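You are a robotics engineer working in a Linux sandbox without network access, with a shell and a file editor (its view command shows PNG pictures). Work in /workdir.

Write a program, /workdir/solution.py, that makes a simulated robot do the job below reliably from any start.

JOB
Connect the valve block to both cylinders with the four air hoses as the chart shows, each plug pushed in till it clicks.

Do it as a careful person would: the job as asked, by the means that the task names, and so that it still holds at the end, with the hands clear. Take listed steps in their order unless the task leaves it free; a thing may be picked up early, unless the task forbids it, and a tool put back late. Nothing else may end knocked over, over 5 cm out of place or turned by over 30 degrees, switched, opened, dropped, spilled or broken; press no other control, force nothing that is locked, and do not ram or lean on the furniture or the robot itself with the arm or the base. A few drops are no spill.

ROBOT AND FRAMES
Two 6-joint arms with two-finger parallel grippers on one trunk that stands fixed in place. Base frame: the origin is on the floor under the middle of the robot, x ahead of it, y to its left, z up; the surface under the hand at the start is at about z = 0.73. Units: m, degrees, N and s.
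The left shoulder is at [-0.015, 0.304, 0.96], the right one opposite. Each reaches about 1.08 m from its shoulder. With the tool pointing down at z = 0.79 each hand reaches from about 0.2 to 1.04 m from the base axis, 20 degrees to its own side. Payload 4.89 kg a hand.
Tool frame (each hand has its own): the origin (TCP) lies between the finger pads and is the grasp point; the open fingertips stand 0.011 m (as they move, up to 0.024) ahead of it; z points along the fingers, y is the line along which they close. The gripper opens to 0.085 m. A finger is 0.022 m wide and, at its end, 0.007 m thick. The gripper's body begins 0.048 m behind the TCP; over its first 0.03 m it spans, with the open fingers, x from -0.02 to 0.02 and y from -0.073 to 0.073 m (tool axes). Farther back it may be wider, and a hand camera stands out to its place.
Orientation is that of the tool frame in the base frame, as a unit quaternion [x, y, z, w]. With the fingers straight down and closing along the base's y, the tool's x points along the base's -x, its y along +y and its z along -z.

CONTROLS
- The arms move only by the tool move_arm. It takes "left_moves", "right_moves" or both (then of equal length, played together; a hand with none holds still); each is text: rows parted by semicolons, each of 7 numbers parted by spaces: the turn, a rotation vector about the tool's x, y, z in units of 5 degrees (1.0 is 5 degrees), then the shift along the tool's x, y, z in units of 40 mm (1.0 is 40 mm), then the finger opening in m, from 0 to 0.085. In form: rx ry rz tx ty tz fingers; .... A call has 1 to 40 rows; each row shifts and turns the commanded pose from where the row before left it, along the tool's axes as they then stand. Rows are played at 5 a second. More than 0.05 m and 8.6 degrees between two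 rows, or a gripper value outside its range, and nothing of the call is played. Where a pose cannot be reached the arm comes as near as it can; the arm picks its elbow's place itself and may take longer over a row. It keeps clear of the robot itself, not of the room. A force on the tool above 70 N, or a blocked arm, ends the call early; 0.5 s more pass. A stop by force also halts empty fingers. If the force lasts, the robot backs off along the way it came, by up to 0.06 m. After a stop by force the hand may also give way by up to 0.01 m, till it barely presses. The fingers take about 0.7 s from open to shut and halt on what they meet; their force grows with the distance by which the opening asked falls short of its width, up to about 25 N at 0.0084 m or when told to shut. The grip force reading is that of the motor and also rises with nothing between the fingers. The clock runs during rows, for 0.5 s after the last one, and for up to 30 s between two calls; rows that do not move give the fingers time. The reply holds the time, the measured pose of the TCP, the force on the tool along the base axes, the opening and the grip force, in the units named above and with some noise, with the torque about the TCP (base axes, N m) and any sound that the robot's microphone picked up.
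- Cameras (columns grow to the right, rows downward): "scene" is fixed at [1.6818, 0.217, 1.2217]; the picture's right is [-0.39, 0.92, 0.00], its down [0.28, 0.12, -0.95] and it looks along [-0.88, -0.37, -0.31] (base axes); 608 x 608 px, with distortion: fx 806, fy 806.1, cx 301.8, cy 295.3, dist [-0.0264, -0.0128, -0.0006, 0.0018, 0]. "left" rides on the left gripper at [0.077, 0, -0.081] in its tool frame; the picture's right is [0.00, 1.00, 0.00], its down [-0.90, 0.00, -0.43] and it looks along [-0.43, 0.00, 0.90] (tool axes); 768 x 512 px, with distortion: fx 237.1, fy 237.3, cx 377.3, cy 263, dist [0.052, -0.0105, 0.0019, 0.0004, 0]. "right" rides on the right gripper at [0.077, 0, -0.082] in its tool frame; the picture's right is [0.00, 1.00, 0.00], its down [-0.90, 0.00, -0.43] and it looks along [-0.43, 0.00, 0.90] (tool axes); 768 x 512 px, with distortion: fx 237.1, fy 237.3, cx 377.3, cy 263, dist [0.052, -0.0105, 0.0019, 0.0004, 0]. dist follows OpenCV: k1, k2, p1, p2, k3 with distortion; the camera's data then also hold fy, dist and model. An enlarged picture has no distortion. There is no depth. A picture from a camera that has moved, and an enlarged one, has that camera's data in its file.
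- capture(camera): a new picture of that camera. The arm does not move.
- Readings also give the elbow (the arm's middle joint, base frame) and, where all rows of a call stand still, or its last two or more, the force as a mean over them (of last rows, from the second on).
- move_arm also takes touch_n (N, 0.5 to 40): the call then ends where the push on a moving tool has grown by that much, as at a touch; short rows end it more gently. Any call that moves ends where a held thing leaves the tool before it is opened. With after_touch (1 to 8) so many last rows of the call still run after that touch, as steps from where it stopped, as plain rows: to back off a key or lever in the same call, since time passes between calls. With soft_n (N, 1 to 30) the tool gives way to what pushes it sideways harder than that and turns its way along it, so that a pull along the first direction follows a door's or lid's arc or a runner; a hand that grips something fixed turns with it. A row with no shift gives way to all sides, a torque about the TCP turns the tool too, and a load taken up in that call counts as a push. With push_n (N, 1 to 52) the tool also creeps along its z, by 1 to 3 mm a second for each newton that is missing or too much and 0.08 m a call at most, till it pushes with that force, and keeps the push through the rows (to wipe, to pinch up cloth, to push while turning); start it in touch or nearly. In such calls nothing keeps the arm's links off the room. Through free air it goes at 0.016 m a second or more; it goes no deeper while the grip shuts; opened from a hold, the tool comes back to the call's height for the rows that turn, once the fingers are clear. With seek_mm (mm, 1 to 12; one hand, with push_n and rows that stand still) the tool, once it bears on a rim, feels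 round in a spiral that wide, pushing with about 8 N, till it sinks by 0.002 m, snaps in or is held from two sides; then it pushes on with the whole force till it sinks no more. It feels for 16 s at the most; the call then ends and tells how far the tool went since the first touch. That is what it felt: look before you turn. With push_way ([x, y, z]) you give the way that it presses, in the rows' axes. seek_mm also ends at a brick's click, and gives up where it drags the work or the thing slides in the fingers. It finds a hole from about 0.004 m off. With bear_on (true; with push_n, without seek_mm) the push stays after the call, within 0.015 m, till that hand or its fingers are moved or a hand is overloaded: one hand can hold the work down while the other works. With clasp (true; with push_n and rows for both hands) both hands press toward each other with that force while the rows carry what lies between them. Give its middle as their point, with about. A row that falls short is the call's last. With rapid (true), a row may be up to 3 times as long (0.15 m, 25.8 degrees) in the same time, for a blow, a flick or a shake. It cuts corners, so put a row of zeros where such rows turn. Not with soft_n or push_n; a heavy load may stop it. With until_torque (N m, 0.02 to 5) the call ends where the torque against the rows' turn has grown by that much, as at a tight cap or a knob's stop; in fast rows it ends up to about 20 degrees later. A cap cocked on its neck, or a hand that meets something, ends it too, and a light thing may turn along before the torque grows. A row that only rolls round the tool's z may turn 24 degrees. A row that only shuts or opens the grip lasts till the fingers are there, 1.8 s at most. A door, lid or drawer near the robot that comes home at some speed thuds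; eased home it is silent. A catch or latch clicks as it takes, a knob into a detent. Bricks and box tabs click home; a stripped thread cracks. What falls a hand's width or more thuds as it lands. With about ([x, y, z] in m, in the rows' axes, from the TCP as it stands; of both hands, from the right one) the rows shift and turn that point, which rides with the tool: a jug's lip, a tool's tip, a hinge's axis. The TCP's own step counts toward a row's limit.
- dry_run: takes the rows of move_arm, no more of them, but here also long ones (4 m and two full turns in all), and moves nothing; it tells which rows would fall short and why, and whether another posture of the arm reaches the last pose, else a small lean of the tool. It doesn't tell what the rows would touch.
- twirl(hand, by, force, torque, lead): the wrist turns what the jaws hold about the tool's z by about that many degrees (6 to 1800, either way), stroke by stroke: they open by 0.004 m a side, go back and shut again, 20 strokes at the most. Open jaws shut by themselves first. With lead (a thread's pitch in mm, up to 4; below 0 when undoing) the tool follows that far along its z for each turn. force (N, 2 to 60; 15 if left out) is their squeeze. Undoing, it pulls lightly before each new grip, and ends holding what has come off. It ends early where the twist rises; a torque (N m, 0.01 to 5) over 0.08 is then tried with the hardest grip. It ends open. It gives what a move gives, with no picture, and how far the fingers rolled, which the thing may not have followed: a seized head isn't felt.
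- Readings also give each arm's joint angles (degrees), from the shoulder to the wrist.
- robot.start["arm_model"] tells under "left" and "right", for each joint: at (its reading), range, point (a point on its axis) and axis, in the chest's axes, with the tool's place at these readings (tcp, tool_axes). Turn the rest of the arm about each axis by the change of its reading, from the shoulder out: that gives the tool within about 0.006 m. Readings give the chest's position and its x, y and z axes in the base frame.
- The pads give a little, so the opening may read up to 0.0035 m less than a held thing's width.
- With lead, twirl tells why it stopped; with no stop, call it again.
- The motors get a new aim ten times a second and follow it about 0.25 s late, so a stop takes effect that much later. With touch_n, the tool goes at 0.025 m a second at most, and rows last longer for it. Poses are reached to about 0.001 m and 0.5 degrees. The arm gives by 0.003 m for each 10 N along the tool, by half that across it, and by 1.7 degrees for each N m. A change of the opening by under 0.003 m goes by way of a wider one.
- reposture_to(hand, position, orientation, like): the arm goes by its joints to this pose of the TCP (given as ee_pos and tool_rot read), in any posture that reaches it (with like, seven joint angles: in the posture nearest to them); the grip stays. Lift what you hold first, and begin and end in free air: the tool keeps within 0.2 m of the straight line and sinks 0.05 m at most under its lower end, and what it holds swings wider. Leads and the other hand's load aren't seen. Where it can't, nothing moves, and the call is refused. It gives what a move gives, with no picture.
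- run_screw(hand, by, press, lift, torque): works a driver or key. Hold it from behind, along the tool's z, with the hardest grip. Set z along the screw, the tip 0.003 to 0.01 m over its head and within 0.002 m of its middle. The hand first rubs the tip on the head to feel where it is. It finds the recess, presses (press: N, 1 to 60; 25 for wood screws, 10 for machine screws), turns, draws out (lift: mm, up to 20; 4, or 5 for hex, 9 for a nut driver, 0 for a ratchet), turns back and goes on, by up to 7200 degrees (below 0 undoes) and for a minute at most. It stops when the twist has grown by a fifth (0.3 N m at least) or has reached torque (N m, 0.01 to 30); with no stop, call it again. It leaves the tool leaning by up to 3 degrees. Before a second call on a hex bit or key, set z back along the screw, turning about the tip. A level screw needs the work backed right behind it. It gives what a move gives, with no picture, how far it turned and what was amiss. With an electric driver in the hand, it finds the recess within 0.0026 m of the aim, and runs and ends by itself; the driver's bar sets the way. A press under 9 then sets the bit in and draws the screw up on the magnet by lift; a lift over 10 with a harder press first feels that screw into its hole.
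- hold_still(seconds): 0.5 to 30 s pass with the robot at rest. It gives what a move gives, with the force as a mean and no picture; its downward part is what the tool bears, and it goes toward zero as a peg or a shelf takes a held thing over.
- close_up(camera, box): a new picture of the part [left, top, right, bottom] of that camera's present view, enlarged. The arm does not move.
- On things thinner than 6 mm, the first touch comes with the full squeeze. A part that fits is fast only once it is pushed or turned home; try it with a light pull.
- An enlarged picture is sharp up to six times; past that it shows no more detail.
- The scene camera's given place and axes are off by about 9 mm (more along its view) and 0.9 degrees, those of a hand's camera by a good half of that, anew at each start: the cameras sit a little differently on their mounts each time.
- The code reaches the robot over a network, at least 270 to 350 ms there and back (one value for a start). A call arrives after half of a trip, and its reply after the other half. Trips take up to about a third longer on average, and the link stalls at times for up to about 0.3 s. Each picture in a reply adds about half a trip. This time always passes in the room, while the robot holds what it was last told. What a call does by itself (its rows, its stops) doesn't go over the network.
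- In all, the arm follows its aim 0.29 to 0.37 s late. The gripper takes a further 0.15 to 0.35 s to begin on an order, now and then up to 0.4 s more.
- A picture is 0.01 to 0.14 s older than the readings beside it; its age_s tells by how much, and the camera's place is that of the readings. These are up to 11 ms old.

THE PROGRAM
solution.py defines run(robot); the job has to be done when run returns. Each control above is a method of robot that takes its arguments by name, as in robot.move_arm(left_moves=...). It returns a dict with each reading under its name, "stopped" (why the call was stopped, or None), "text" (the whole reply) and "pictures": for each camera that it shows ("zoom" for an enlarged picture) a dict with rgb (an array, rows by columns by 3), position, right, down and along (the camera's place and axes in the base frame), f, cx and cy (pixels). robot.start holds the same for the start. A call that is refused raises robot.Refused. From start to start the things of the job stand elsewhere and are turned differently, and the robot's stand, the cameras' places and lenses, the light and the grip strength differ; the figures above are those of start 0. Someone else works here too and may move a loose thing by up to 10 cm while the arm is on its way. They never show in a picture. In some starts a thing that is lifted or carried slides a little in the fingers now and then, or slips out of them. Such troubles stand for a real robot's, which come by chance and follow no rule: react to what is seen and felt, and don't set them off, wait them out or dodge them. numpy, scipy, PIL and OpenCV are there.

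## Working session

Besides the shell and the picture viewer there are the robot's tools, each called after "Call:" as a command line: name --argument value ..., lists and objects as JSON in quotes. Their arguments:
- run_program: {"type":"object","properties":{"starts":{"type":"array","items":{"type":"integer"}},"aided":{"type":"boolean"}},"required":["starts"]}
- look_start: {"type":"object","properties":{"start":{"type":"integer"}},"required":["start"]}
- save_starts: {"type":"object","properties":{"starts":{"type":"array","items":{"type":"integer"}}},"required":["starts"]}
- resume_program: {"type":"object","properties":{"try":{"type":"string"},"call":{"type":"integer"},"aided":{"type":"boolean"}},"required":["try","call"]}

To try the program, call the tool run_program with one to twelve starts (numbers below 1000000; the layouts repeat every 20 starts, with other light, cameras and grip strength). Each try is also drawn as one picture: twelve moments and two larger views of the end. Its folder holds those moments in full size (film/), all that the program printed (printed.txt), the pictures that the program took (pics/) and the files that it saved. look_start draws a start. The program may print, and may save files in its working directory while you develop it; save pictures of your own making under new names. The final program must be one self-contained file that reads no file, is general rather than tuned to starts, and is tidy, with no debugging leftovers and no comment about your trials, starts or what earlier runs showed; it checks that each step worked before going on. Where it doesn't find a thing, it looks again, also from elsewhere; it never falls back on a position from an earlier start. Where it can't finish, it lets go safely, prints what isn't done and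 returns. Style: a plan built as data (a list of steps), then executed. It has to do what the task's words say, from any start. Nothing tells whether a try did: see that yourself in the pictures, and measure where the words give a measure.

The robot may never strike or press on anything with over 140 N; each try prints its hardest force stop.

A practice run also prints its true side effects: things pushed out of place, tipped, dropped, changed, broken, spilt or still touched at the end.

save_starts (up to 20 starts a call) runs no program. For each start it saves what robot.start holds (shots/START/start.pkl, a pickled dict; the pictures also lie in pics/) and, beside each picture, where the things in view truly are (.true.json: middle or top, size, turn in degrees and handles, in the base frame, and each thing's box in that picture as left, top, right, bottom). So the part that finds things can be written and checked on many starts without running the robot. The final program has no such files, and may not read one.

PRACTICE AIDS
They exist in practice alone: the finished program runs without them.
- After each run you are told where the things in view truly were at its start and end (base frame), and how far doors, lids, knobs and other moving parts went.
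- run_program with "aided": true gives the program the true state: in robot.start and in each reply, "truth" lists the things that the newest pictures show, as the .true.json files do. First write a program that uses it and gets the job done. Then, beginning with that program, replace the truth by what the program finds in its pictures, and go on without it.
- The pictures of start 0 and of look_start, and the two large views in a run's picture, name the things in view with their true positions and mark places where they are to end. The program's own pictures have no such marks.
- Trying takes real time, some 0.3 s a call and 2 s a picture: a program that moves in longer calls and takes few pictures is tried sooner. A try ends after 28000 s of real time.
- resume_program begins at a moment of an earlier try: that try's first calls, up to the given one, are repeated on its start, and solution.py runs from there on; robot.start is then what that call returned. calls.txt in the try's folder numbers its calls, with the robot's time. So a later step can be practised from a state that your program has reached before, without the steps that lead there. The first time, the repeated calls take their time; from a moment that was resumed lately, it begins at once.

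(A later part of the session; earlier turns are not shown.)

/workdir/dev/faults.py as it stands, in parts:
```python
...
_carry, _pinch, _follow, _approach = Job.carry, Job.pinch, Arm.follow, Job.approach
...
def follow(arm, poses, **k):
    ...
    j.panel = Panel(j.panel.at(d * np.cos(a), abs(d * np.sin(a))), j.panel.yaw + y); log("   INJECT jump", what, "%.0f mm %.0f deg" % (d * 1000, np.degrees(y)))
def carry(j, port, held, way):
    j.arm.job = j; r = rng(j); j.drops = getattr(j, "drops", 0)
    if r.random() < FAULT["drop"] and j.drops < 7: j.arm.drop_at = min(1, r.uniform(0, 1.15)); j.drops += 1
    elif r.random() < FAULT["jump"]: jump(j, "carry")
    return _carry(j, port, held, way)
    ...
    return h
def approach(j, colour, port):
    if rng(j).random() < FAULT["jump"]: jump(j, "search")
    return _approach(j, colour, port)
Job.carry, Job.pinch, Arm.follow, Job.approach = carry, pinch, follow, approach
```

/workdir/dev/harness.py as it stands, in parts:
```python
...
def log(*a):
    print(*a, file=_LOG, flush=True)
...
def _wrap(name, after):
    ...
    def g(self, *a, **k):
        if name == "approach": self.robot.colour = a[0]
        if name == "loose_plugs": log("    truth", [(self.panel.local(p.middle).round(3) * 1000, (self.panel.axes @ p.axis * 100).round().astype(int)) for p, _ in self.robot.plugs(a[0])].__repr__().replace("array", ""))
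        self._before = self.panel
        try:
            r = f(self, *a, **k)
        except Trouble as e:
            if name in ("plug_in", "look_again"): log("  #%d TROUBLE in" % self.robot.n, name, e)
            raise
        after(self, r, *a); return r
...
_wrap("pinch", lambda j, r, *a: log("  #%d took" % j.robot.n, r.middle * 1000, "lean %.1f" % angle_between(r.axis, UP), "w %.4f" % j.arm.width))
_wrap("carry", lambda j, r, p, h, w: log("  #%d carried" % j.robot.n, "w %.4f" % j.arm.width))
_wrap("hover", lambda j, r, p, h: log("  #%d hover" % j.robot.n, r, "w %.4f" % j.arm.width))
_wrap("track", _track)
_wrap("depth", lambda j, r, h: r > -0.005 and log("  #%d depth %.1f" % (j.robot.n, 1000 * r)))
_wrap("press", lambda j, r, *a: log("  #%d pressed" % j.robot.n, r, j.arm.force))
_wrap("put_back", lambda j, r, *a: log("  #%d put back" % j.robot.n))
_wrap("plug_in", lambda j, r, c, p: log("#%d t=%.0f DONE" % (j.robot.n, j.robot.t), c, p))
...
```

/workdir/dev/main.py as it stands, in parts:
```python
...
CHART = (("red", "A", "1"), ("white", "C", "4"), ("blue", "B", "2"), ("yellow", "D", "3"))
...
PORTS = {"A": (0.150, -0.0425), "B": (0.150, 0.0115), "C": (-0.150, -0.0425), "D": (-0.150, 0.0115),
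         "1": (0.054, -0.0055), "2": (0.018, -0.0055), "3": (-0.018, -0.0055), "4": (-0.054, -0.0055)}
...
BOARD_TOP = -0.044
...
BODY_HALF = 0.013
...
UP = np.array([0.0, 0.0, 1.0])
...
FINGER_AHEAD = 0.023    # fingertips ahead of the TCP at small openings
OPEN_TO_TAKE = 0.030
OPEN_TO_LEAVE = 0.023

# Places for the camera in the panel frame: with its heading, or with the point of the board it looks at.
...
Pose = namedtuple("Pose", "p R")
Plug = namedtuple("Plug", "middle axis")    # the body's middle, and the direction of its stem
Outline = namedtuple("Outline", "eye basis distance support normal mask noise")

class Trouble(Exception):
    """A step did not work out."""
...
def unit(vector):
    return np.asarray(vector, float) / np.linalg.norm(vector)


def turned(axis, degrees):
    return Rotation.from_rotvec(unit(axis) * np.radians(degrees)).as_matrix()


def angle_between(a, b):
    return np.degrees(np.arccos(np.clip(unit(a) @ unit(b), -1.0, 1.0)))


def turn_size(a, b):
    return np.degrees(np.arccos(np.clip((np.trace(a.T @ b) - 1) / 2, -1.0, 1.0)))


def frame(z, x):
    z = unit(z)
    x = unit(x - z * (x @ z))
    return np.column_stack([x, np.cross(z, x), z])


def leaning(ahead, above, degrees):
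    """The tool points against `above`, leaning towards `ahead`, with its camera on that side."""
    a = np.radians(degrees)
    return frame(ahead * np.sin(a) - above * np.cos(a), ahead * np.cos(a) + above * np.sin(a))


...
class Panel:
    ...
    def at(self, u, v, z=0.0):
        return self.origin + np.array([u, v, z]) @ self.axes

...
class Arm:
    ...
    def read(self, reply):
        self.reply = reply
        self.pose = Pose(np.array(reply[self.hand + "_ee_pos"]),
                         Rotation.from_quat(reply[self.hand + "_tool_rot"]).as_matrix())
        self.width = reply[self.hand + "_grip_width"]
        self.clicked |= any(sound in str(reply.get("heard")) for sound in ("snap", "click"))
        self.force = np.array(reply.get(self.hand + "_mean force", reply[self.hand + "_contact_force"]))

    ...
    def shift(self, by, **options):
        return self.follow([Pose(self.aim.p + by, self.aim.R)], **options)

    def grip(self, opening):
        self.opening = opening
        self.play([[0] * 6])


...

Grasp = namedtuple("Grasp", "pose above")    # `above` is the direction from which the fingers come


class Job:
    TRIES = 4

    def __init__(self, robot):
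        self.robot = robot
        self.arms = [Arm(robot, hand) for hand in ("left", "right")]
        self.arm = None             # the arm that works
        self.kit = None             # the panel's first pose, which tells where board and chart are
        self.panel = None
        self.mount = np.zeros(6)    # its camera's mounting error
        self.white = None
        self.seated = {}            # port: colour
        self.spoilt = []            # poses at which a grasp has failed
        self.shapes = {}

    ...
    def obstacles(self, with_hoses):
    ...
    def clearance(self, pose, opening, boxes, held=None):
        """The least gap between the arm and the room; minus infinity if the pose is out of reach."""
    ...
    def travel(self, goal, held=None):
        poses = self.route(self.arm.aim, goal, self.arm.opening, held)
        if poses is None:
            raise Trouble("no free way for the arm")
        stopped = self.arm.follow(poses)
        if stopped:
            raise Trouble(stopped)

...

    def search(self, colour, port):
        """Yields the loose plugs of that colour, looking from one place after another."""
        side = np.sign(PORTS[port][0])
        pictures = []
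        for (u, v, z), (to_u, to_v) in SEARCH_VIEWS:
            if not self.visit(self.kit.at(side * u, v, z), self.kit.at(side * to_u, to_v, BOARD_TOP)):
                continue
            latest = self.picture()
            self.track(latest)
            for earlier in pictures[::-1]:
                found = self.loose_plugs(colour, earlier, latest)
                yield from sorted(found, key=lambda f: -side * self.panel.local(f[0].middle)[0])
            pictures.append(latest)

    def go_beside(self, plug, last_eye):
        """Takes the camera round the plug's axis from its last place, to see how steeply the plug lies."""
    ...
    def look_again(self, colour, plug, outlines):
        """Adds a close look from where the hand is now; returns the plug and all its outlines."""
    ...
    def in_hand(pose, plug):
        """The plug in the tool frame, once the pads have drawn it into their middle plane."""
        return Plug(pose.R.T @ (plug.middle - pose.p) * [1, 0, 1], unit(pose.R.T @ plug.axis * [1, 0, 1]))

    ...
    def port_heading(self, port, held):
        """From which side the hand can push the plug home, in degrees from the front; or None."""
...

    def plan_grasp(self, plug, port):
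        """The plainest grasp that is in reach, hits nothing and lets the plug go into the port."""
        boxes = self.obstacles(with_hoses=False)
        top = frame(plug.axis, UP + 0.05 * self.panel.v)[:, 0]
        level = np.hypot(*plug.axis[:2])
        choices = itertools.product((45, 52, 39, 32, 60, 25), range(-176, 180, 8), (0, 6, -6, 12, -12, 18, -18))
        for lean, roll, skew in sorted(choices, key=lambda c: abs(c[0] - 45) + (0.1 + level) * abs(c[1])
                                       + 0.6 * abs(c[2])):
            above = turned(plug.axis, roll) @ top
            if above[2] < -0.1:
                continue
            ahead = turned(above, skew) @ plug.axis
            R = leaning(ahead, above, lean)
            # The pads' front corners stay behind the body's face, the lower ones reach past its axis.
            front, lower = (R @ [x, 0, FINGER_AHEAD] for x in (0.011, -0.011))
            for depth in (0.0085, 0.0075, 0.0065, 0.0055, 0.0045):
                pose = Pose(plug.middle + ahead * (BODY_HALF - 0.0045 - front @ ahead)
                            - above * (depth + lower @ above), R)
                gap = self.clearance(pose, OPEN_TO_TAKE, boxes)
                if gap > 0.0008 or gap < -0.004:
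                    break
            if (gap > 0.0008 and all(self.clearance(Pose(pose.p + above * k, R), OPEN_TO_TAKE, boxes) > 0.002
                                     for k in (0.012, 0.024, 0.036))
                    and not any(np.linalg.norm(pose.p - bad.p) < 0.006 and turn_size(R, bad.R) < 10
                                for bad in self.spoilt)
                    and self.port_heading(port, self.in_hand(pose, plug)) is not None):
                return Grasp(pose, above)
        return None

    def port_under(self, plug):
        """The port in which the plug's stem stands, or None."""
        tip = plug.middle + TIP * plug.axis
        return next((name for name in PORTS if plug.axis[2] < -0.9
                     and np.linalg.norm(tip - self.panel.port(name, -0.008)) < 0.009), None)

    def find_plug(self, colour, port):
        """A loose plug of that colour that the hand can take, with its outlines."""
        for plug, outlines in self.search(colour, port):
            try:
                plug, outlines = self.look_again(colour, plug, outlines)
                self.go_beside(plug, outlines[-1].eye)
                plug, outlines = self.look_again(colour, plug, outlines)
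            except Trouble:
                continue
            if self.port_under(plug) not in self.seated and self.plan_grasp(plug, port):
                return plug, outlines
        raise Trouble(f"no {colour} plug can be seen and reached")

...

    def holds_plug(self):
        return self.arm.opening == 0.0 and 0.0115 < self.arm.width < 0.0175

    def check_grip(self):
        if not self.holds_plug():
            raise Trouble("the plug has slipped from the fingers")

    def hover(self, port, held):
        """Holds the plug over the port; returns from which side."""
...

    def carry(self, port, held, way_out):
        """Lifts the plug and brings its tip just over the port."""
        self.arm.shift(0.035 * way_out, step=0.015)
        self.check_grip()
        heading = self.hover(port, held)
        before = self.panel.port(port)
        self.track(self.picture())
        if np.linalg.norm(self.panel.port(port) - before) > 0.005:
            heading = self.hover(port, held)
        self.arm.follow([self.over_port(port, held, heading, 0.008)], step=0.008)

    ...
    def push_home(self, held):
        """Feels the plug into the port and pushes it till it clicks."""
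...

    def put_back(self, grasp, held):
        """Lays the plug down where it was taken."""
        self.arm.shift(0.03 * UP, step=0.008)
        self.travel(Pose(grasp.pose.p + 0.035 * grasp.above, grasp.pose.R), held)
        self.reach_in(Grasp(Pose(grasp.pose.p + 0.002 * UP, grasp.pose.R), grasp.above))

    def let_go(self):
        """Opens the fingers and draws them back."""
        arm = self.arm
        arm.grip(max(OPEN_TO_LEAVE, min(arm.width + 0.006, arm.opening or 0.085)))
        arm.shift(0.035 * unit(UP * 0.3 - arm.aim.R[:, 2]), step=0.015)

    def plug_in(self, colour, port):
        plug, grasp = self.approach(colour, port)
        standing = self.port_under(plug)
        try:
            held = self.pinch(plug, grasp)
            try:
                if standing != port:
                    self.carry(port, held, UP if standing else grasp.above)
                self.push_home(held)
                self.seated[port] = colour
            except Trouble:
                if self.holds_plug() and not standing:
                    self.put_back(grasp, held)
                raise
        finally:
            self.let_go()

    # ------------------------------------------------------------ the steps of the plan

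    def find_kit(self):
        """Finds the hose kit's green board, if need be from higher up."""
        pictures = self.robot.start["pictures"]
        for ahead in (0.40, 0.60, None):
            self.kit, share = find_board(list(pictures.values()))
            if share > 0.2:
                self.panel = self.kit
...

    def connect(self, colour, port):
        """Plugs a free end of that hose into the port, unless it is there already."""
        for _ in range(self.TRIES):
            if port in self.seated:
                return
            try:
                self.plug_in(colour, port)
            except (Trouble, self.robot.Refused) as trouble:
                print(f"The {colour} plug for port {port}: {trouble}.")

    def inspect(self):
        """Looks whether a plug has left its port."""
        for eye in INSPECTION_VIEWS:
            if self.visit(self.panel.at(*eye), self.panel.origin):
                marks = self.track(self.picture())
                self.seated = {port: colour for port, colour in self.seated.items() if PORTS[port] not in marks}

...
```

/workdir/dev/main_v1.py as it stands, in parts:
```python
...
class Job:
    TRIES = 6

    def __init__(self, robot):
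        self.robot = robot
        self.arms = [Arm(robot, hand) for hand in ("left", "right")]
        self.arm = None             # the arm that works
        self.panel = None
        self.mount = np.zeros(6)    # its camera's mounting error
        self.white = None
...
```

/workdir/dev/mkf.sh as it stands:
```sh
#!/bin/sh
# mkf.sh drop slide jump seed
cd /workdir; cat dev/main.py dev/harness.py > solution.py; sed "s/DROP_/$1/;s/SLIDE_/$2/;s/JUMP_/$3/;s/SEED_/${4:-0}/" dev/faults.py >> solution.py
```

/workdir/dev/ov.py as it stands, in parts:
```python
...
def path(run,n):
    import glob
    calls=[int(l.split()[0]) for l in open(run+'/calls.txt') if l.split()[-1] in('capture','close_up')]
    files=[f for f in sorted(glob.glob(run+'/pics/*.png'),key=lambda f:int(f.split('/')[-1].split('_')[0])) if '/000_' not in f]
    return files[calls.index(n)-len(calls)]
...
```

```bash
cd /workdir; python3 - <<'E'
s=open('dev/main.py').read()
def rep(a,b):
    global s
    assert s.count(a)==1,(s.count(a),a)
    s=s.replace(a,b)
def between(a,b,new):
    global s
    i=s.index(a); j=s.index(b,i) if b else len(s)
    s=s[:i]+new+s[j:]
rep('OPEN_TO_TAKE = 0.030\n','OPEN_TO_TAKE = 0.030\nOPEN_NARROW = 0.021     # where there is little room beside a plug\n')
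rep('''Grasp = namedtuple("Grasp", "pose above")    # `above` is the direction from which the fingers come


''','\n')
rep('''Outline = namedtuple(''','''Grasp = namedtuple("Grasp", "pose above opening")    # the fingers come from the direction `above`
Outline = namedtuple(''')
rep('# poses at which a grasp has failed','# grasps that have failed')
between('    def plan_grasp(','    def port_under(','''    def fit_grasp(self, plug, above, skew, lean, opening):
        """The deepest such grasp that hits nothing, or None."""
        boxes = self.obstacles(with_hoses=False)
        ahead = turned(above, skew) @ plug.axis
        R = leaning(ahead, above, lean)
        # The pads' front corners stay behind the body's face, the lower ones reach past its axis.
        front, lower = (R @ [x, 0, FINGER_AHEAD] for x in (0.011, -0.011))
        for depth in (0.0085, 0.0075, 0.0065, 0.0055, 0.0045):
            p = plug.middle + ahead * (BODY_HALF - 0.0045 - front @ ahead) - above * (depth + lower @ above)
            gap = self.clearance(Pose(p, R), opening, boxes)
            if gap < -0.004:
                break
            if gap > 0.0008:
                free = all(self.clearance(Pose(p + above * k, R), opening, boxes) > 0.002
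                           for k in (0.012, 0.024, 0.036))
                return Grasp(Pose(p, R), above, opening) if free else None
        return None

    def has_failed(self, grasp):
        return any(bad.opening == grasp.opening and np.linalg.norm(bad.pose.p - grasp.pose.p) < 0.008
                   and turn_size(bad.pose.R, grasp.pose.R) < 14 for bad in self.spoilt)

    def plan_grasp(self, plug, port):
        """The plainest grasp that is in reach, hits nothing and, given a port, lets the plug go into it."""
        top = frame(plug.axis, UP + 0.05 * self.panel.v)[:, 0]
        level = np.hypot(*plug.axis[:2])
        choices = itertools.product((45, 52, 39, 32, 60, 25) if port else (45, 30, 15, 0, 65), range(-176, 180, 8),
                                    (0, 6, -6, 12, -12, 18, -18), (OPEN_TO_TAKE, OPEN_NARROW))

        def oddness(choice):
            lean, roll, skew, opening = choice
            return abs(lean - 45) + (0.1 + level) * abs(roll) + 0.6 * abs(skew) + 9 * (opening == OPEN_NARROW)
        for lean, roll, skew, opening in sorted(choices, key=oddness):
            above = turned(plug.axis, roll) @ top
            grasp = self.fit_grasp(plug, above, skew, lean, opening) if above[2] > -0.1 else None
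            if grasp and not self.has_failed(grasp) and (
                    port is None or self.port_heading(port, self.in_hand(grasp.pose, plug)) is not None):
                return grasp
        return None

''')
between('    def find_plug(','    def holds_plug(','''    def find_plug(self, colour, side, port):
        """A loose plug of that colour that the hand can take, with its outlines."""
        out_of_reach = []
        for plug, outlines in self.search(colour, side):
            if any(np.linalg.norm(plug.middle - other.middle) < 0.008 for other in out_of_reach):
                continue
            try:
                plug, outlines = self.look_again(colour, plug, outlines)
                self.go_beside(plug, outlines[-1].eye)
                plug, outlines = self.look_again(colour, plug, outlines)
            except Trouble:
                continue
            if self.port_under(plug) not in self.seated and self.plan_grasp(plug, port):
                return plug, outlines
            out_of_reach.append(plug)
        raise Trouble(f"no loose {colour} plug " + ("is in reach" if out_of_reach else "is in sight"))

    def approach(self, colour, side, port=None):
        """Brings the open fingers before a loose plug of that colour; returns the plug and its grasp."""
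        self.arm.opening = OPEN_TO_TAKE
        plug, outlines = self.find_plug(colour, side, port)
        for look in range(3):
            grasp = self.plan_grasp(plug, port)
            if grasp is None:
                raise Trouble("the plug cannot be reached")
            ready = Pose(grasp.pose.p + 0.03 * grasp.above, grasp.pose.R)
            if np.linalg.norm(ready.p - self.arm.aim.p) < 0.008 and turn_size(ready.R, self.arm.aim.R) < 10:
                break
            self.travel(ready)
            if look < 2 and not self.port_under(plug):
                plug, outlines = self.look_again(colour, plug, outlines)
        if grasp.opening != self.arm.opening:
            self.arm.grip(grasp.opening)
        return plug, grasp

    def reach_in(self, pose, above):
        """Feels its way to the pose; returns whether it got there."""
        self.arm.follow([Pose(pose.p + k * above, pose.R) for k in (0.018, 0.0)], step=0.006, touch_n=8)
        return np.linalg.norm(self.arm.pose.p - pose.p) < 0.003

    def pinch(self, plug, grasp):
        """Shuts the fingers on the plug; returns it in the tool frame."""
        if self.reach_in(grasp.pose, grasp.above):
            self.arm.grip(0.0)
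        if not self.holds_plug():
            self.spoilt.append(grasp)
            raise Trouble("the fingers did not get hold of the plug")
        return self.in_hand(self.arm.pose, plug)

''')
rep('''    def search(self, colour, port):
        """Yields the loose plugs of that colour, looking from one place after another."""
        side = np.sign(PORTS[port][0])
''','''    def search(self, colour, side):
        """Yields the loose plugs of that colour, looking at that side of the board from one place after another."""
''')
between('    def carry(self','        heading = self.hover(port, held)\n        before','''    def lift(self, plug, grasp):
        self.arm.shift(0.035 * (UP if self.port_under(plug) else grasp.above), step=0.015)
        self.check_grip()

    def carry(self, port, held):
        """Brings the plug's tip just over the port."""
''')
between('    def put_back(','    def let_go(','''    def lay_down(self, port, held):
        """Lays the held plug in the open part of the board, with its hose drawn out behind it."""
        arm, (u, v) = self.arm, PORTS[port]
        side = np.sign(u)
        anchor = next((end for _, *ends in CHART if port in ends for end in ends if end in self.seated), None)
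        if anchor:
            ahead = unit(np.sign(u - PORTS[anchor][0]) * 0.75 * self.panel.u + 0.66 * self.panel.v)
            place = self.panel.port(anchor, BOARD_TOP + 0.012) + 0.19 * ahead
            way = [place + 0.08 * UP]
        else:
            # A hose with both ends free is lifted till it hangs clear of the panel.
            ahead = side * self.kit.u
            place = self.kit.at(0.3 * side, 0.106, BOARD_TOP + 0.012)
            way = [self.kit.at(0.04 * side, 0.12, 0.23), place + 0.03 * UP]
        boxes = self.obstacles(with_hoses=False)
        lean = np.degrees(np.arctan2(held.axis[2], held.axis[0]))
        for turn, dip in itertools.product((0, 20, -20, 40, -40), (0, 20, 40)):
            R = leaning(turned(UP, turn) @ ahead, UP, lean - dip)
            poses = [Pose(point - R @ held.middle, R) for point in (*way, place + 0.0003 * dip * UP)]
            if all(self.clearance(pose, OPEN_TO_LEAVE, boxes, held) > 0.002 for pose in poses):
                break
        else:
            raise Trouble("the plug cannot be laid down")
        for pose in poses[:-1]:
            self.travel(pose, held)
        self.reach_in(poses[-1], UP)
        self.check_grip()

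''')
between('    def plug_in(','    # ------------------------------------------------------------ the steps','''    def fetch(self, colour, port):
        """Takes a plug by whatever grasp there is and lays it where it can be taken for the port."""
        plug, grasp = self.approach(colour, np.sign(PORTS[port][0]))
        try:
            if self.port_under(plug) != port:
                held = self.pinch(plug, grasp)
                self.lift(plug, grasp)
                self.lay_down(port, held)
        finally:
            self.let_go()

    def plug_in(self, colour, port):
        """Takes a plug and pushes it into the port; one that will not go in is laid down again."""
        plug, grasp = self.approach(colour, np.sign(PORTS[port][0]), port)
        try:
            held = self.pinch(plug, grasp)
            if self.port_under(plug) != port:
                self.lift(plug, grasp)
                self.carry(port, held)
            self.push_home(held)
            self.seated[port] = colour
        except Trouble:
            if self.holds_plug():
                self.arm.shift(0.04 * UP, step=0.008)
                self.lay_down(port, held)
            raise
        finally:
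            self.let_go()

''')
between('    def connect(self','    def inspect(','''    def connect(self, colour, port):
        """Plugs a free end of that hose into the port, unless it is there already."""
        for attempt in range(self.TRIES):
            if port in self.seated:
                return
            try:
                # After a mishap the other end of a free hose may lie behind the panel.
                if attempt > 0 and (colour not in self.seated.values() or attempt % 2 == 0):
                    self.fetch(colour, port)
                self.plug_in(colour, port)
            except (Trouble, self.robot.Refused) as trouble:
                print(f"The {colour} plug for port {port}: {trouble}.")

''')
rep("TRIES = 4","TRIES = 6")
rep("        arm, (u, v) = self.arm, PORTS[port]\n","        u = PORTS[port][0]\n")
open('dev/main.py','w').write(s)

h=open('dev/harness.py').read()
h=h.replace('lambda j, r, p, h, w: log("  #%d carried"','lambda j, r, p, h: log("  #%d carried"').replace('_wrap("put_back"','_wrap("lay_down"').replace('put back','laid down').replace('("plug_in", "look_again")','("plug_in", "look_again", "fetch")')
h=h.replace('_wrap("track", _track)','_wrap("track", _track)\n_wrap("approach", lambda j, r, *a: log("  #%d grasp lean %.0f roll %.0f open %.3f" % (j.robot.n, angle_between(r[1].pose.R[:, 2], -r[1].above), angle_between(r[1].above, frame(r[0].axis, UP + 0.05 * j.panel.v)[:, 0]), r[1].opening)))')
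open('dev/harness.py','w').write(h)
f=open('dev/faults.py').read()
f=f.replace('port, held, way','port, held').replace('def approach(j, colour, port):','def approach(j, *a):').replace('_approach(j, colour, port)','_approach(j, *a)').replace("j.drops < 7: j.arm.drop_at = min(1, r.uniform(0, 1.15))","j.drops < 5: j.arm.drop_at = min(1, r.uniform(0.3, 1.3))")
open('dev/faults.py','w').write(f)
E
cat > dev/t_fetch.py <<'E'
import sys; sys.path.insert(0,'dev'); from t_g import *
rng=np.random.default_rng(1)
for s in map(int,sys.argv[1:]):
  res=[]
  for port,seated in (('A',''),('C','A1'),('B','A1C4'),('D','A1C4B2'),('1','A'),('4','A1C'),('2','A1C4B'),('3','A1C4B2D')):
    r=''
    for k in range(8):
        j=job(s); P=j.panel; j.seated={k:'x' for k in seated}; sd=np.sign(PORTS[port][0]); a=rng.uniform(0,6.28)
        pl=Plug(P.at(sd*rng.uniform(-.03,.27),rng.uniform(.085,.17),-.037),P.u*np.cos(a)+P.v*np.sin(a))
        j.picture=lambda:None; j.track=lambda p:{}; j.look_again=lambda c,p,o:(p,[Outline(p.middle+[0,0,.2],*[0]*6)]); j.loose_plugs=lambda *a:[(pl,[])]
        try: j.fetch('red',port); r+='.' if j.plan_grasp(pl,port) else '+'
        except Trouble as e: r+='[%s]'%e
        if j.robot.bad: r+=str(set(j.robot.bad))
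    res.append(port+':'+r)
  print(s,*res)
E
python3 dev/t_plan.py 0 3; python3 dev/t_fetch.py 5 & python3 dev/t_fetch.py 15; wait
```

```text
0 right 11111111 111111 111111 A:45/3/-12/0 1:45/3/0/0 C:45/3/0/0 4:45/3/-12/0 B:45/3/-12/0 2:45/3/0/0 D:45/3/0/0 3:45/3/-6/0 rows 841 lim 5 [] 3s
3 left 11111111 111111 111111 A:45/3/-0/0 1:45/3/0/0 C:45/3/0/0 4:45/3/-0/0 B:45/3/-0/0 2:45/3/0/0 D:45/3/0/0 3:45/3/-0/0 rows 677 lim 15 [] 3s
15 A:........ C:........ B:........ D:........ 1:........ 4:........ 2:........ 3:..[no loose red plug is in reach].....
5 A:+.....+. C:........ B:......+. D:...+.+.. 1:........ 4:........ 2:+...+... 3:..[no loose red plug is in reach].....
```

```bash
cd /workdir; sh dev/mkf.sh 0.5 0 0 1; cat > dev/summ.py <<'E'
import re,sys
for run in sys.argv[1:]:
    print('==',run)
    out=[];want=False
    for l in open(run+'/log.txt').read().splitlines():
        if 'INJECT' in l: out.append(l.strip()); want='drop' in l
        elif 'laid down' in l and '#' in l: out.append(l); want=True
        elif l.strip().startswith('truth') and want: out[-1]+='  -> '+re.sub(r'[\s()]+','',l.strip())[5:].replace('.,',',').replace('.]',']'); want=False
        elif 'DONE' in l: out.append(l)
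        elif 'seek_mm' in l: out.append('    seek '+re.sub(r'.*heard','heard',l))
        elif l.startswith('The ') and 'left the tool' not in l:
            if out and out[-1].startswith(l): out[-1]+='+'
            else: out.append(l)
    print('\n'.join(out))
E
```

```text
(no output)
```

Call:
run_program --starts '[21,25,27,40]' --aided true

```text
start 21: the program ran to its end; ended at 655 s after 319 calls; force stops 0; side effects: none; picture: runs/022_start21/film.png
truly, at the start (base frame, m): red air hose middle [0.75, 0.401, 0.744]; red hose plug middle [0.845, 0.498, 0.747], turned 160.0 degrees; red hose plug middle [0.655, 0.304, 0.747], turned -56.0 degrees; blue air hose middle [0.718, 0.433, 0.744]; blue hose plug middle [0.812, 0.53, 0.747], turned -55.0 degrees; blue hose plug middle [0.623, 0.336, 0.747], turned 174.0 degrees; yellow air hose middle [0.466, 0.175, 0.744]; yellow hose plug middle [0.561, 0.272, 0.747], turned -175.0 degrees; yellow hose plug middle [0.372, 0.078, 0.747], turned -55.0 degrees; white air hose middle [0.499, 0.144, 0.744]; white hose plug middle [0.593, 0.241, 0.747], turned -49.0 degrees; white hose plug middle [0.404, 0.047, 0.747], turned 150.0 degrees; hose chart middle [0.816, 0.078, 0.903], turned -136.0 degrees; valve panel middle [0.7, 0.199, 0.762], turned -134.0 degrees; hose kit board middle [0.659, 0.239, 0.735], turned -134.0 degrees
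truly, at the end (base frame, m): red air hose middle [0.786, 0.247, 0.865]; red hose plug middle [0.835, 0.276, 0.794], turned -46.0 degrees; red hose plug middle [0.742, 0.233, 0.794], turned 82.0 degrees; blue air hose middle [0.758, 0.257, 0.861]; blue hose plug middle [0.797, 0.314, 0.794], turned -46.0 degrees; blue hose plug middle [0.717, 0.208, 0.794], turned 115.0 degrees; yellow air hose middle [0.644, 0.142, 0.861]; yellow hose plug middle [0.691, 0.182, 0.794], turned 23.0 degrees; yellow hose plug middle [0.587, 0.099, 0.794], turned 139.0 degrees; white air hose middle [0.653, 0.115, 0.863]; white hose plug middle [0.626, 0.062, 0.794], turned -41.0 degrees; white hose plug middle [0.666, 0.156, 0.794], turned -165.0 degrees; hose kit board middle [0.659, 0.239, 0.735], turned -134.0 degrees; valve panel middle [0.7, 0.198, 0.762], turned -134.0 degrees; hose chart middle [0.816, 0.078, 0.903], turned -136.0 degrees
All four hoses are connected.
calls 319 sim 655 s real 957 s

start 25: the program ran to its end; ended at 845 s after 384 calls; force stops 0; side effects: none; picture: runs/022_start25/film.png
truly, at the start (base frame, m): red air hose middle [0.821, -0.241, 0.744]; red hose plug middle [0.956, -0.238, 0.747], turned 116.0 degrees; red hose plug middle [0.686, -0.244, 0.747], turned -101.0 degrees; blue air hose middle [0.82, -0.196, 0.744]; blue hose plug middle [0.955, -0.193, 0.747], turned -99.0 degrees; blue hose plug middle [0.684, -0.199, 0.747], turned 129.0 degrees; yellow air hose middle [0.46, -0.204, 0.744]; yellow hose plug middle [0.596, -0.201, 0.747], turned 141.0 degrees; yellow hose plug middle [0.325, -0.208, 0.747], turned -99.0 degrees; white air hose middle [0.461, -0.249, 0.744]; white hose plug middle [0.597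, -0.246, 0.747], turned -94.0 degrees; white hose plug middle [0.326, -0.253, 0.747], turned 106.0 degrees; hose chart middle [0.589, -0.515, 0.903], turned -178.0 degrees; hose kit board middle [0.642, -0.293, 0.735], turned -179.0 degrees; valve panel middle [0.644, -0.351, 0.762], turned -179.0 degrees
truly, at the end (base frame, m): red air hose middle [0.762, -0.354, 0.827]; red hose plug middle [0.794, -0.389, 0.794], turned -90.0 degrees; red hose plug middle [0.697, -0.355, 0.794], turned -178.0 degrees; blue air hose middle [0.741, -0.337, 0.83]; blue hose plug middle [0.793, -0.335, 0.794], turned -88.0 degrees; blue hose plug middle [0.661, -0.356, 0.794], turned 140.0 degrees; yellow air hose middle [0.563, -0.352, 0.861]; yellow hose plug middle [0.625, -0.356, 0.794], turned -45.0 degrees; yellow hose plug middle [0.493, -0.342, 0.794], turned 92.0 degrees; white air hose middle [0.556, -0.381, 0.861]; white hose plug middle [0.494, -0.397, 0.794], turned 5.0 degrees; white hose plug middle [0.589, -0.357, 0.794], turned 91.0 degrees; hose kit board middle [0.642, -0.293, 0.735], turned -179.0 degrees; valve panel middle [0.643, -0.351, 0.762], turned -179.0 degrees; hose chart middle [0.589, -0.515, 0.903], turned -178.0 degrees
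All four hoses are connected.
calls 384 sim 844 s real 1275 s

start 27: the program ran to its end; ended at 919 s after 389 calls; force stops 0; side effects: none; picture: runs/022_start27/film.png
truly, at the start (base frame, m): red air hose middle [0.738, 0.391, 0.744]; red hose plug middle [0.839, 0.481, 0.747], turned 156.0 degrees; red hose plug middle [0.636, 0.302, 0.747], turned -61.0 degrees; blue air hose middle [0.708, 0.425, 0.744]; blue hose plug middle [0.809, 0.515, 0.747], turned -59.0 degrees; blue hose plug middle [0.606, 0.335, 0.747], turned 170.0 degrees; yellow air hose middle [0.438, 0.187, 0.744]; yellow hose plug middle [0.54, 0.277, 0.747], turned -179.0 degrees; yellow hose plug middle [0.336, 0.097, 0.747], turned -59.0 degrees; white air hose middle [0.468, 0.153, 0.744]; white hose plug middle [0.569, 0.243, 0.747], turned -54.0 degrees; white hose plug middle [0.366, 0.063, 0.747], turned 146.0 degrees; hose chart middle [0.741, 0.003, 0.903], turned -132.0 degrees; valve panel middle [0.673, 0.193, 0.762], turned -139.0 degrees; hose kit board middle [0.635, 0.236, 0.735], turned -139.0 degrees
truly, at the end (base frame, m): red air hose middle [0.763, 0.235, 0.865]; red hose plug middle [0.813, 0.261, 0.794], turned -51.0 degrees; red hose plug middle [0.717, 0.225, 0.794], turned 91.0 degrees; blue air hose middle [0.722, 0.266, 0.807]; blue hose plug middle [0.623, 0.258, 0.748], turned -76.0 degrees; blue hose plug middle [0.778, 0.301, 0.794], turned 129.0 degrees; yellow air hose middle [0.613, 0.14, 0.861]; yellow hose plug middle [0.663, 0.177, 0.794], turned -3.0 degrees; yellow hose plug middle [0.553, 0.102, 0.794], turned 134.0 degrees; white air hose middle [0.621, 0.111, 0.864]; white hose plug middle [0.636, 0.153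, 0.794], turned 10.0 degrees; white hose plug middle [0.588, 0.062, 0.794], turned 135.0 degrees; hose kit board middle [0.635, 0.236, 0.735], turned -139.0 degrees; valve panel middle [0.673, 0.193, 0.762], turned -139.0 degrees; hose chart middle [0.741, 0.003, 0.903], turned -132.0 degrees
Not done: blue hose in port 2
calls 389 sim 919 s real 1309 s

start 40: the program ran to its end; ended at 872 s after 388 calls; force stops 0; side effects: none; picture: runs/022_start40/film.png
truly, at the start (base frame, m): red air hose middle [0.825, -0.243, 0.744]; red hose plug middle [0.961, -0.238, 0.747], turned 116.0 degrees; red hose plug middle [0.69, -0.248, 0.747], turned -100.0 degrees; blue air hose middle [0.824, -0.198, 0.744]; blue hose plug middle [0.959, -0.193, 0.747], turned -99.0 degrees; blue hose plug middle [0.688, -0.203, 0.747], turned 130.0 degrees; yellow air hose middle [0.464, -0.211, 0.744]; yellow hose plug middle [0.599, -0.206, 0.747], turned 142.0 degrees; yellow hose plug middle [0.328, -0.216, 0.747], turned -99.0 degrees; white air hose middle [0.465, -0.256, 0.744]; white hose plug middle [0.601, -0.251, 0.747], turned -93.0 degrees; white hose plug middle [0.33, -0.261, 0.747], turned 107.0 degrees; hose chart middle [0.604, -0.535, 0.903], turned 180.0 degrees; valve panel middle [0.649, -0.356, 0.762], turned -178.0 degrees; hose kit board middle [0.647, -0.298, 0.735], turned -178.0 degrees
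truly, at the end (base frame, m): red air hose middle [0.777, -0.36, 0.841]; red hose plug middle [0.801, -0.392, 0.794], turned -88.0 degrees; red hose plug middle [0.704, -0.358, 0.794], turned 140.0 degrees; blue air hose middle [0.735, -0.347, 0.819]; blue hose plug middle [0.667, -0.36, 0.794], turned 4.0 degrees; blue hose plug middle [0.799, -0.338, 0.795], turned 92.0 degrees; yellow air hose middle [0.567, -0.359, 0.861]; yellow hose plug middle [0.631, -0.361, 0.793], turned -43.0 degrees; yellow hose plug middle [0.499, -0.349, 0.794], turned 137.0 degrees; white air hose middle [0.559, -0.387, 0.863]; white hose plug middle [0.596, -0.362, 0.794], turned 3.0 degrees; white hose plug middle [0.501, -0.403, 0.794], turned 93.0 degrees; hose kit board middle [0.647, -0.298, 0.735], turned -178.0 degrees; valve panel middle [0.649, -0.355, 0.762], turned -178.0 degrees; hose chart middle [0.604, -0.535, 0.903], turned 180.0 degrees
All four hoses are connected.
calls 388 sim 871 s real 1328 s
```

```bash
cd /workdir; python3 dev/summ.py runs/022_start{27,25,40,21} | cut -c1-190; sed -n '/DONE blue B/,/no loose/p' runs/022_start27/log.txt | grep -v "track\|MOVED" | cut -c1-170 | tail -22
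```

```text
== runs/022_start27
#31 t=68 DONE red A
INJECT drop at 0.84 [48.6 26.5 60.2]  -> [[150,-44,13],[-4,3,-100],[25,43,-20],[-5,84,-55]]
#69 t=146 DONE red 1
#89 t=189 DONE white C
#109 t=232 DONE white 4
INJECT drop at 1.00 [149.2  30.6  67.7]  -> [[167,-24,8],[86,48,-19],[25,125,-34],[-6,96,-29]]
  #142 laid down  -> [[48,98,-38],[-82,-58,0],[300,106,-37],[100,-7,-5]]
#164 t=355 DONE blue B
The blue plug for port 2: no loose blue plug is in reach.+++++
#274 t=636 DONE yellow D
#294 t=681 DONE yellow 3
The blue plug for port 2: no loose blue plug is in reach.+++++
== runs/022_start25
    seek heard: snap [[0.0019, 0.0011, -0.0135]] F [-1.8, -1.4, 3.7]
#31 t=75 DONE red A
INJECT drop at 0.42 [107.   63.5  41.4]  -> [[152,-42,14],[0,0,-100],[103,52,-25],[-96,7,-29]]
INJECT drop at 0.54 [76.6 32.3 50.8]  -> [[152,-42,14],[0,0,-100],[85,19,7],[-99,-6,9]]
  #81 laid down  -> [[152,-42,14],[0,0,-100],[64,75,-33],[-90,34,-27]]
INJECT drop at 0.42 [58.7 55.4 60.5]  -> [[152,-42,14],[0,0,-100],[56,36,-26],[-98,-2,-19]]
The red plug for port 1: no loose red plug is in reach.++
INJECT drop at 1.00 [-149.5  -24.4   66.8]  -> [[-26,117,-33],[43,86,-27],[-147,-94,-33],[-58,-41,-71]]
  #179 laid down  -> [[-301,106,-37],[-100,-2,0],[-45,78,-33],[93,-26,-28]]
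#201 t=431 DONE white C
    seek heard: None [[-0.0058, 0.002, -0.0014]] F [-0.3, -2.8, 9.7]
  #222 laid down
The white plug for port 4: the plug did not find the port.  -> [[-149,-42,14],[0,0,-100],[-9,76,-30],[54,70,-47]]
INJECT drop at 0.77 [-40.8  32.   56.4]  -> [[-149,-42,14],[0,0,-100],[-18,44,-19],[7,83,-55]]
  #256 laid down  -> [[-149,-42,14],[0,0,-100],[-9,81,-30],[53,73,-42]]
#278 t=604 DONE white 4
    seek heard: snap [[0.0011, 0.0012, -0.0134]] F [0.3, -1.1, 1.1]
#298 t=656 DONE blue B
#318 t=697 DONE blue 2
#338 t=740 DONE yellow D
#358 t=782 DONE yellow 3
    seek heard: snap [[0.0018, 0.001, -0.0142]] F [-1.9, -0.1, 1.3]
#381 t=840 DONE red 1
== runs/022_start40
#31 t=76 DONE red A
INJECT drop at 0.79 [73.4 27.4 61.5]  -> [[151,-44,15],[0,-4,-100],[104,78,-32],[-70,61,-36]]
    seek heard: snap [[-0.0002, -0.0023, -0.0135]] F [-0.2, -1.9, 2.0]
#69 t=154 DONE red 1
#89 t=197 DONE white C
INJECT drop at 0.57 [-40.7  43.9  50.6]  -> [[2,78,-32],[63,72,-28],[-150,-43,15],[0,0,-100]]
    seek heard: snap [[-0.0001, -0.0014, -0.0138]] F [0.4, -1.4, 2.2]
#127 t=277 DONE white 4
INJECT drop at 1.00 [150.4  31.   66.5]  -> [[100,3,-18],[-79,26,-56],[128,163,-36],[-75,66,0]]
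  #160 laid down  -> [[60,82,-35],[-66,75,-5],[301,100,-33],[87,44,-24]]
    seek heard: snap [[-0.0003, -0.0025, -0.0122]] F [1.1, -1.6, 1.1]
#182 t=408 DONE blue B
The blue plug for port 2: the plug cannot be reached.++
The blue plug for port 2: no loose blue plug is in reach.+
The blue plug for port 2: the plug has slipped from the fingers.
INJECT drop at 0.70 [-190.7   67.2   54.9]  -> [[-9,150,-36],[71,70,0],[-214,13,-25],[-73,-24,-63]]
  #286 laid down  -> [[-298,107,-36],[-98,-20,0],[-37,98,-36],[100,-4,0]]
INJECT drop at 1.00 [-150.3   31.2   66.9]  -> [[-190,-14,-23],[-63,-33,-70],[30,95,-36],[91,41,0]]
  #321 laid down  -> [[-39,75,-36],[99,10,0],[-297,108,-36],[-99,-10,0]]
    seek heard: snap [[-0.001, -0.0012, -0.0156]] F [0.2, -1.4, 2.2]
#343 t=766 DONE yellow D
    seek heard: snap [[-0.0008, -0.0017, -0.0137]] F [0.7, -0.3, 1.5]
#363 t=814 DONE yellow 3
    seek heard: snap [[-0.001, -0.004, -0.0138]] F [0.2, 0.0, 1.2]
#385 t=866 DONE blue 2
== runs/022_start21
#31 t=66 DONE red A
#51 t=107 DONE red 1
INJECT drop at 1.00 [-150.9  -23.7   65.7]  -> [[-22,96,-33],[60,71,-37],[-165,-93,-43],[-94,-15,-32]]
  #84 laid down  -> [[-301,107,-38],[-98,-22,0],[-45,114,-38],[87,-50,0]]
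INJECT drop at 0.39 [-230.1   59.1   38.6]  -> [[-256,36,-35],[-88,-41,-23],[-16,116,-38],[100,5,0]]
  #119 laid down  -> [[-300,104,-36],[-99,5,-9],[-45,87,-38],[84,-54,0]]
#141 t=290 DONE white C
#161 t=332 DONE white 4
#181 t=377 DONE blue B
INJECT drop at 0.79 [19.7 30.7 60.7]  -> [[151,11,13],[0,0,-100],[-25,42,-19],[-60,55,-58]]
    seek heard: snap [[0.0008, 0.001, -0.0136]] F [-0.5, 0.8, 0.8]
#222 t=461 DONE blue 2
#242 t=504 DONE yellow D
INJECT drop at 0.41 [-22.4  79.8  42. ]  -> [[29,82,-33],[79,51,-32],[-150,11,13],[3,3,-100]]
INJECT drop at 0.89 [-14.3  19.   64.4]  -> [[4,9,25],[30,16,-94],[-150,11,13],[3,3,-100]]
  #292 laid down  -> [[-10,137,-33],[44,82,-37],[-150,11,13],[3,3,-100]]
#314 t=648 DONE yellow 3
  #175 loose blue ['[  7.  79. -37.]']
    truth [(([  9.,  79., -37.]), ([-86,  51,   0])), (([151.,  10.,  13.]), ([   0,    0, -100]))]
  #175 loose blue ['[  8.  80. -36.]']
    truth [(([  9.,  79., -37.]), ([-86,  51,   0])), (([151.,  10.,  13.]), ([   0,    0, -100]))]
  #177 loose blue ['[  8.  80. -36.]']
    truth [(([  9.,  79., -37.]), ([-86,  51,   0])), (([151.,  10.,  13.]), ([   0,    0, -100]))]
  #177 loose blue ['[  8.  80. -35.]']
    truth [(([  9.,  79., -37.]), ([-86,  51,   0])), (([151.,  10.,  13.]), ([   0,    0, -100]))]
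  #177 loose blue ['[  7.  80. -37.]']
    truth [(([  9.,  79., -37.]), ([-86,  51,   0])), (([151.,  10.,  13.]), ([   0,    0, -100]))]
  #177 loose blue ['[  8.  80. -36.]']
    truth [(([  9.,  79., -37.]), ([-86,  51,   0])), (([151.,  10.,  13.]), ([   0,    0, -100]))]
  #179 loose blue ['[  8.  80. -35.]']
    truth [(([  9.,  79., -37.]), ([-86,  51,   0])), (([151.,  10.,  13.]), ([   0,    0, -100]))]
  #179 loose blue ['[  8.  80. -36.]']
    truth [(([  9.,  79., -37.]), ([-86,  51,   0])), (([151.,  10.,  13.]), ([   0,    0, -100]))]
  #179 loose blue ['[  8.  80. -35.]']
    truth [(([  9.,  79., -37.]), ([-86,  51,   0])), (([151.,  10.,  13.]), ([   0,    0, -100]))]
  #179 loose blue ['[  8.  80. -36.]']
    truth [(([  9.,  79., -37.]), ([-86,  51,   0])), (([151.,  10.,  13.]), ([   0,    0, -100]))]
  #179 loose blue ['[  8.  80. -36.]']
  #179 TROUBLE in plug_in no loose blue plug is in reach
```

```bash
cd /workdir; grep "survey" runs/022_start40/log.txt runs/022_start25/log.txt runs/020_start25/log.txt | cut -c1-200; grep -m1 "track" runs/022_start40/log.txt runs/022_start25/log.txt; for r in 40 25; do python3 - <<E
L=[l for l in open('runs/022_start$r/log.txt').read().splitlines() if not any(k in l for k in('MOVED','truth','track','loose','hover','carried','push_n\': 1,'))]
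for i,l in enumerate(L):
    if 'DONE' in l or 'did not find' in l and l.startswith('The'):
        k=max(m for m in range(i) if ' took' in L[m]); lk=[x for x in L[:k] if ' look' in x][-1]
        import re
        print(l[-22:],'|',re.search(r'look (.*) tilt',lk)[1],'|',L[k-1].split('grasp')[-1],'|',L[k].split('took')[1],'|',[x.split('depth')[1] for x in L[k:i] if 'depth' in x][:1],[re.search(r'\[\[(.*)\]\]',x)[1] for x in L[k:i] if 'seek' in x])
E
done
```

```text
runs/022_start40/log.txt:survey right mount [ 0.4 -1.3  2.4] [ 1.5 -2.4 -1.2] origin [ 648.9 -353.4  783.1] yaw 2.14 white [178.5 190.  200.7]
runs/022_start25/log.txt:survey right mount [-7.5 -2.6  1. ] [-0.   1.5  3.4] origin [ 641.6 -351.1  784. ] yaw 1.47 white [197.8 202.2 203.7]
runs/020_start25/log.txt:survey right mount [-7.4 -2.5  0.9] [-0.1  1.4  3.5] origin [ 641.6 -351.2  783.7] yaw 1.47 white [197.4 201.7 202.8]
runs/022_start40/log.txt:  #13 track 6 8 by [0. 0.] 0.00 at [0. 0.] 0.00 err [0.  2.6]
runs/022_start25/log.txt:  #13 track 7 5 by [0. 0.] 0.00 at [0. 0.] 0.00 err [-2.4 -0.1]
#31 t=76 DONE red A | [312.7 105.1 -36.7] ax[100   0  -1] err[ 0.2  1.5 -0.6] ang 1 |  lean 45 roll 0 open 0.030 |  [-2.5  0.  24.5] lean 45.1 w 0.0139 | [' 6.5'] []
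#69 t=154 DONE red 1 | [103.7  80.7 -32.4] ax[-69  63 -35] err[-0.   2.4 -0.6] ang 1 |  lean 45 roll 0 open 0.030 |  [-2.8  0.  24.3] lean 44.9 w 0.0140 | [' 0.9'] ['-0.0002, -0.0023, -0.0135']
#89 t=197 DONE white C | [-312.   105.8  -36.7] ax[-100    0    1] err[-0.4  1.5 -0.6] ang 1 |  lean 45 roll 0 open 0.030 |  [-2.2 -0.  24.9] lean 45.0 w 0.0139 | [' 7.5'] []
127 t=277 DONE white 4 | [  2.6  79.2 -33. ] ax[ 64  70 -31] err[ 0.8  1.6 -1. ] ang 2 |  lean 32 roll 0 open 0.030 |  [ 1.3 -0.  24.5] lean 58.1 w 0.0139 | [' 1.1'] ['-0.0001, -0.0014, -0.0138']
#182 t=408 DONE blue B | [302.1 102.5 -34.9] ax[ 88  42 -23] err[ 1.1  2.1 -1.7] ang 1 |  lean 39 roll 0 open 0.030 |  [-0.6 -0.  23.2] lean 50.7 w 0.0140 | [' 0.8'] ['-0.0003, -0.0025, -0.0122']
43 t=766 DONE yellow D | [-298.2  109.9  -36.5] ax[-100   -9    0] err[-0.8  1.8 -0.4] ang 1 |  lean 45 roll 0 open 0.030 |  [-2.2 -0.  24.4] lean 44.9 w 0.0150 | [' -0.3'] ['-0.001, -0.0012, -0.0156']
63 t=814 DONE yellow 3 | [ 14.7  83.1 -32.8] ax[ 92  12 -36] err[ 0.2  2.2 -1. ] ang 2 |  lean 45 roll 0 open 0.030 |  [-1.5 -0.  23.9] lean 44.6 w 0.0141 | [' -0.5'] ['-0.0008, -0.0017, -0.0137']
#385 t=866 DONE blue 2 | [ 55.   97.6 -36.1] ax[-96  27   2] err[-0.7  1.7 -0.8] ang 2 |  lean 45 roll 0 open 0.030 |  [-2.  -0.  24.3] lean 45.0 w 0.0149 | [' -0.4'] ['-0.001, -0.004, -0.0138']
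#31 t=75 DONE red A | [312.1 104.7 -36.9] ax[100   0  -1] err[-1.3 -0.5  0. ] ang 1 |  lean 45 roll 0 open 0.030 |  [-2.2  0.  24.2] lean 44.8 w 0.0139 | [' -2.5'] ['0.0019, 0.0011, -0.0135']
201 t=431 DONE white C | [-303.4  105.3  -36.5] ax[-100   -3   -1] err[-2.1 -0.7  0.5] ang 1 |  lean 45 roll 0 open 0.030 |  [-2.1 -0.  23.4] lean 44.8 w 0.0140 | [' 8.8'] []
did not find the port. | [-18.4  82.1 -36.1] ax[95 29 -7] err[-1.4 -0.5  0.7] ang 2 |  lean 39 roll 8 open 0.030 |  [-2.3 -0.  27.1] lean 50.7 w 0.0142 | [' -3.0'] ['-0.0058, 0.002, -0.0014']
278 t=604 DONE white 4 | [-11.2  79.9 -30.8] ax[ 52  74 -43] err[-1.7 -0.7 -0.4] ang 1 |  lean 39 roll 0 open 0.030 |  [ 1.2  0.  22.1] lean 51.0 w 0.0140 | [' 6.3'] []
#298 t=656 DONE blue B | [312.2 149.6 -37.1] ax[100   0   0] err[-1.4 -0.5 -0.1] ang 1 |  lean 45 roll 0 open 0.030 |  [-1.7 -0.  24.4] lean 44.8 w 0.0140 | [' -2.8'] ['0.0011, 0.0012, -0.0134']
#318 t=697 DONE blue 2 | [135.2 146.8 -33.7] ax[-81  49 -32] err[-2.1 -0.1 -0.8] ang 2 |  lean 45 roll 0 open 0.030 |  [ 0.4  0.  21.5] lean 45.0 w 0.0141 | [' 9.2'] []
38 t=740 DONE yellow D | [-311.7  150.9  -37.2] ax[-100    0    0] err[-2.5 -0.3 -0.3] ang 1 |  lean 45 roll 0 open 0.030 |  [-2.7 -0.  24.1] lean 44.7 w 0.0139 | [' 9.3'] []
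58 t=782 DONE yellow 3 | [-20.5 120.3 -33.7] ax[ 20  93 -31] err[-1.2 -0.9 -0.8] ang 2 |  lean 32 roll 0 open 0.030 |  [ 2.3  0.  21.2] lean 58.0 w 0.0139 | [' 6.6'] []
#381 t=840 DONE red 1 | [ 14.   48.2 -26.8] ax[-94  30 -14] err[-2.1 -0.5 -0.4] ang 1 |  lean 45 roll 32 open 0.021 |  [-3.4  0.  25. ] lean 44.8 w 0.0139 | [' 2.5'] ['0.0018, 0.001, -0.0142']
```

```bash
cd /workdir; python3 - <<'E'
s=open('dev/main.py').read()
def rep(a,b):
    global s
    assert s.count(a)==1,(s.count(a),a)
    s=s.replace(a,b)
rep('def fit_grasp(self, plug, above, skew, lean, opening):','def fit_grasp(self, plug, above, skew, lean, opening, least_depth):')
rep('''        for depth in (0.0085, 0.0075, 0.0065, 0.0055, 0.0045):
''','''        for depth in np.arange(0.0085, least_depth, -0.001):
''')
rep("            if gap < -0.004:\n","            if gap + depth < least_depth:\n")
rep("grasp = self.fit_grasp(plug, above, skew, lean, opening) if above[2] > -0.1 else None","grasp = above[2] > -0.1 and self.fit_grasp(plug, above, skew, lean, opening, 0.004 if port else 0.001)")
open('dev/main.py','w').write(s)
E
cat > dev/t_g2.py <<'E'
import sys; sys.path.insert(0,'dev'); from t_g import *
for s,seated,pos,ax in ((7,'A1C4B',(9,79,-37),(-86,51,0)),(5,'A',(56,36,-26),(-98,-2,-19)),(0,'A1C4B',(60,82,-35),(-66,75,-5)),(7,'A1C4B',(167,-26,7),(92,39,0)),(7,'A',(0,76,-37),(-100,0,0)),(7,'A',(0,60,-30),(-100,0,0)),(7,'A',(0,44,-30),(-100,0,0)),(7,'A',(100,0,-30),(0,100,0)),(7,'A',(100,20,-30),(-50,86,0))):
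    j=job(s); P=j.panel; j.seated={k:'x' for k in seated}; pl=Plug(P.at(*np.array(pos)/1000),unit(np.array(ax)@P.axes)); out=[]
    for port in ('2',None):
        t=time.time(); g=j.plan_grasp(pl,port)
        out+=['%.0fs'%(time.time()-t),g and ('lean %.0f roll %.0f skew %.0f open %.3f depth %.1f'%(angle_between(g.pose.R[:,2],-g.above),angle_between(g.above,frame(pl.axis,UP)[:,0]),90-angle_between(g.pose.R[:,1],pl.axis),g.opening,-1000*(g.pose.p+g.pose.R@[-.011,0,FINGER_AHEAD]-pl.middle)@g.above))]
    print(s,pos,*out)
E
python3 dev/t_g2.py
```

```text
7 (9, 79, -37) 3s None 0s lean 45 roll 10 skew 18 open 0.030 depth 2.5
5 (56, 36, -26) 2s None 2s None
0 (60, 82, -35) 0s lean 25 roll 10 skew -0 open 0.030 depth 4.5 0s lean 30 roll 2 skew 18 open 0.030 depth 2.5
7 (167, -26, 7) 3s None 0s lean 15 roll 3 skew 12 open 0.030 depth 3.5
7 (0, 76, -37) 2s None 0s lean 45 roll 11 skew 0 open 0.030 depth 2.5
7 (0, 60, -30) 0s lean 45 roll 3 skew 12 open 0.030 depth 4.5 0s lean 45 roll 3 skew 12 open 0.030 depth 4.5
7 (0, 44, -30) 2s None 2s None
7 (100, 0, -30) 1s None 1s lean 0 roll 8 skew 0 open 0.021 depth 3.5
7 (100, 20, -30) 1s lean 25 roll 7 skew 18 open 0.021 depth 5.5 0s lean 15 roll 1 skew 0 open 0.021 depth 5.5
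```

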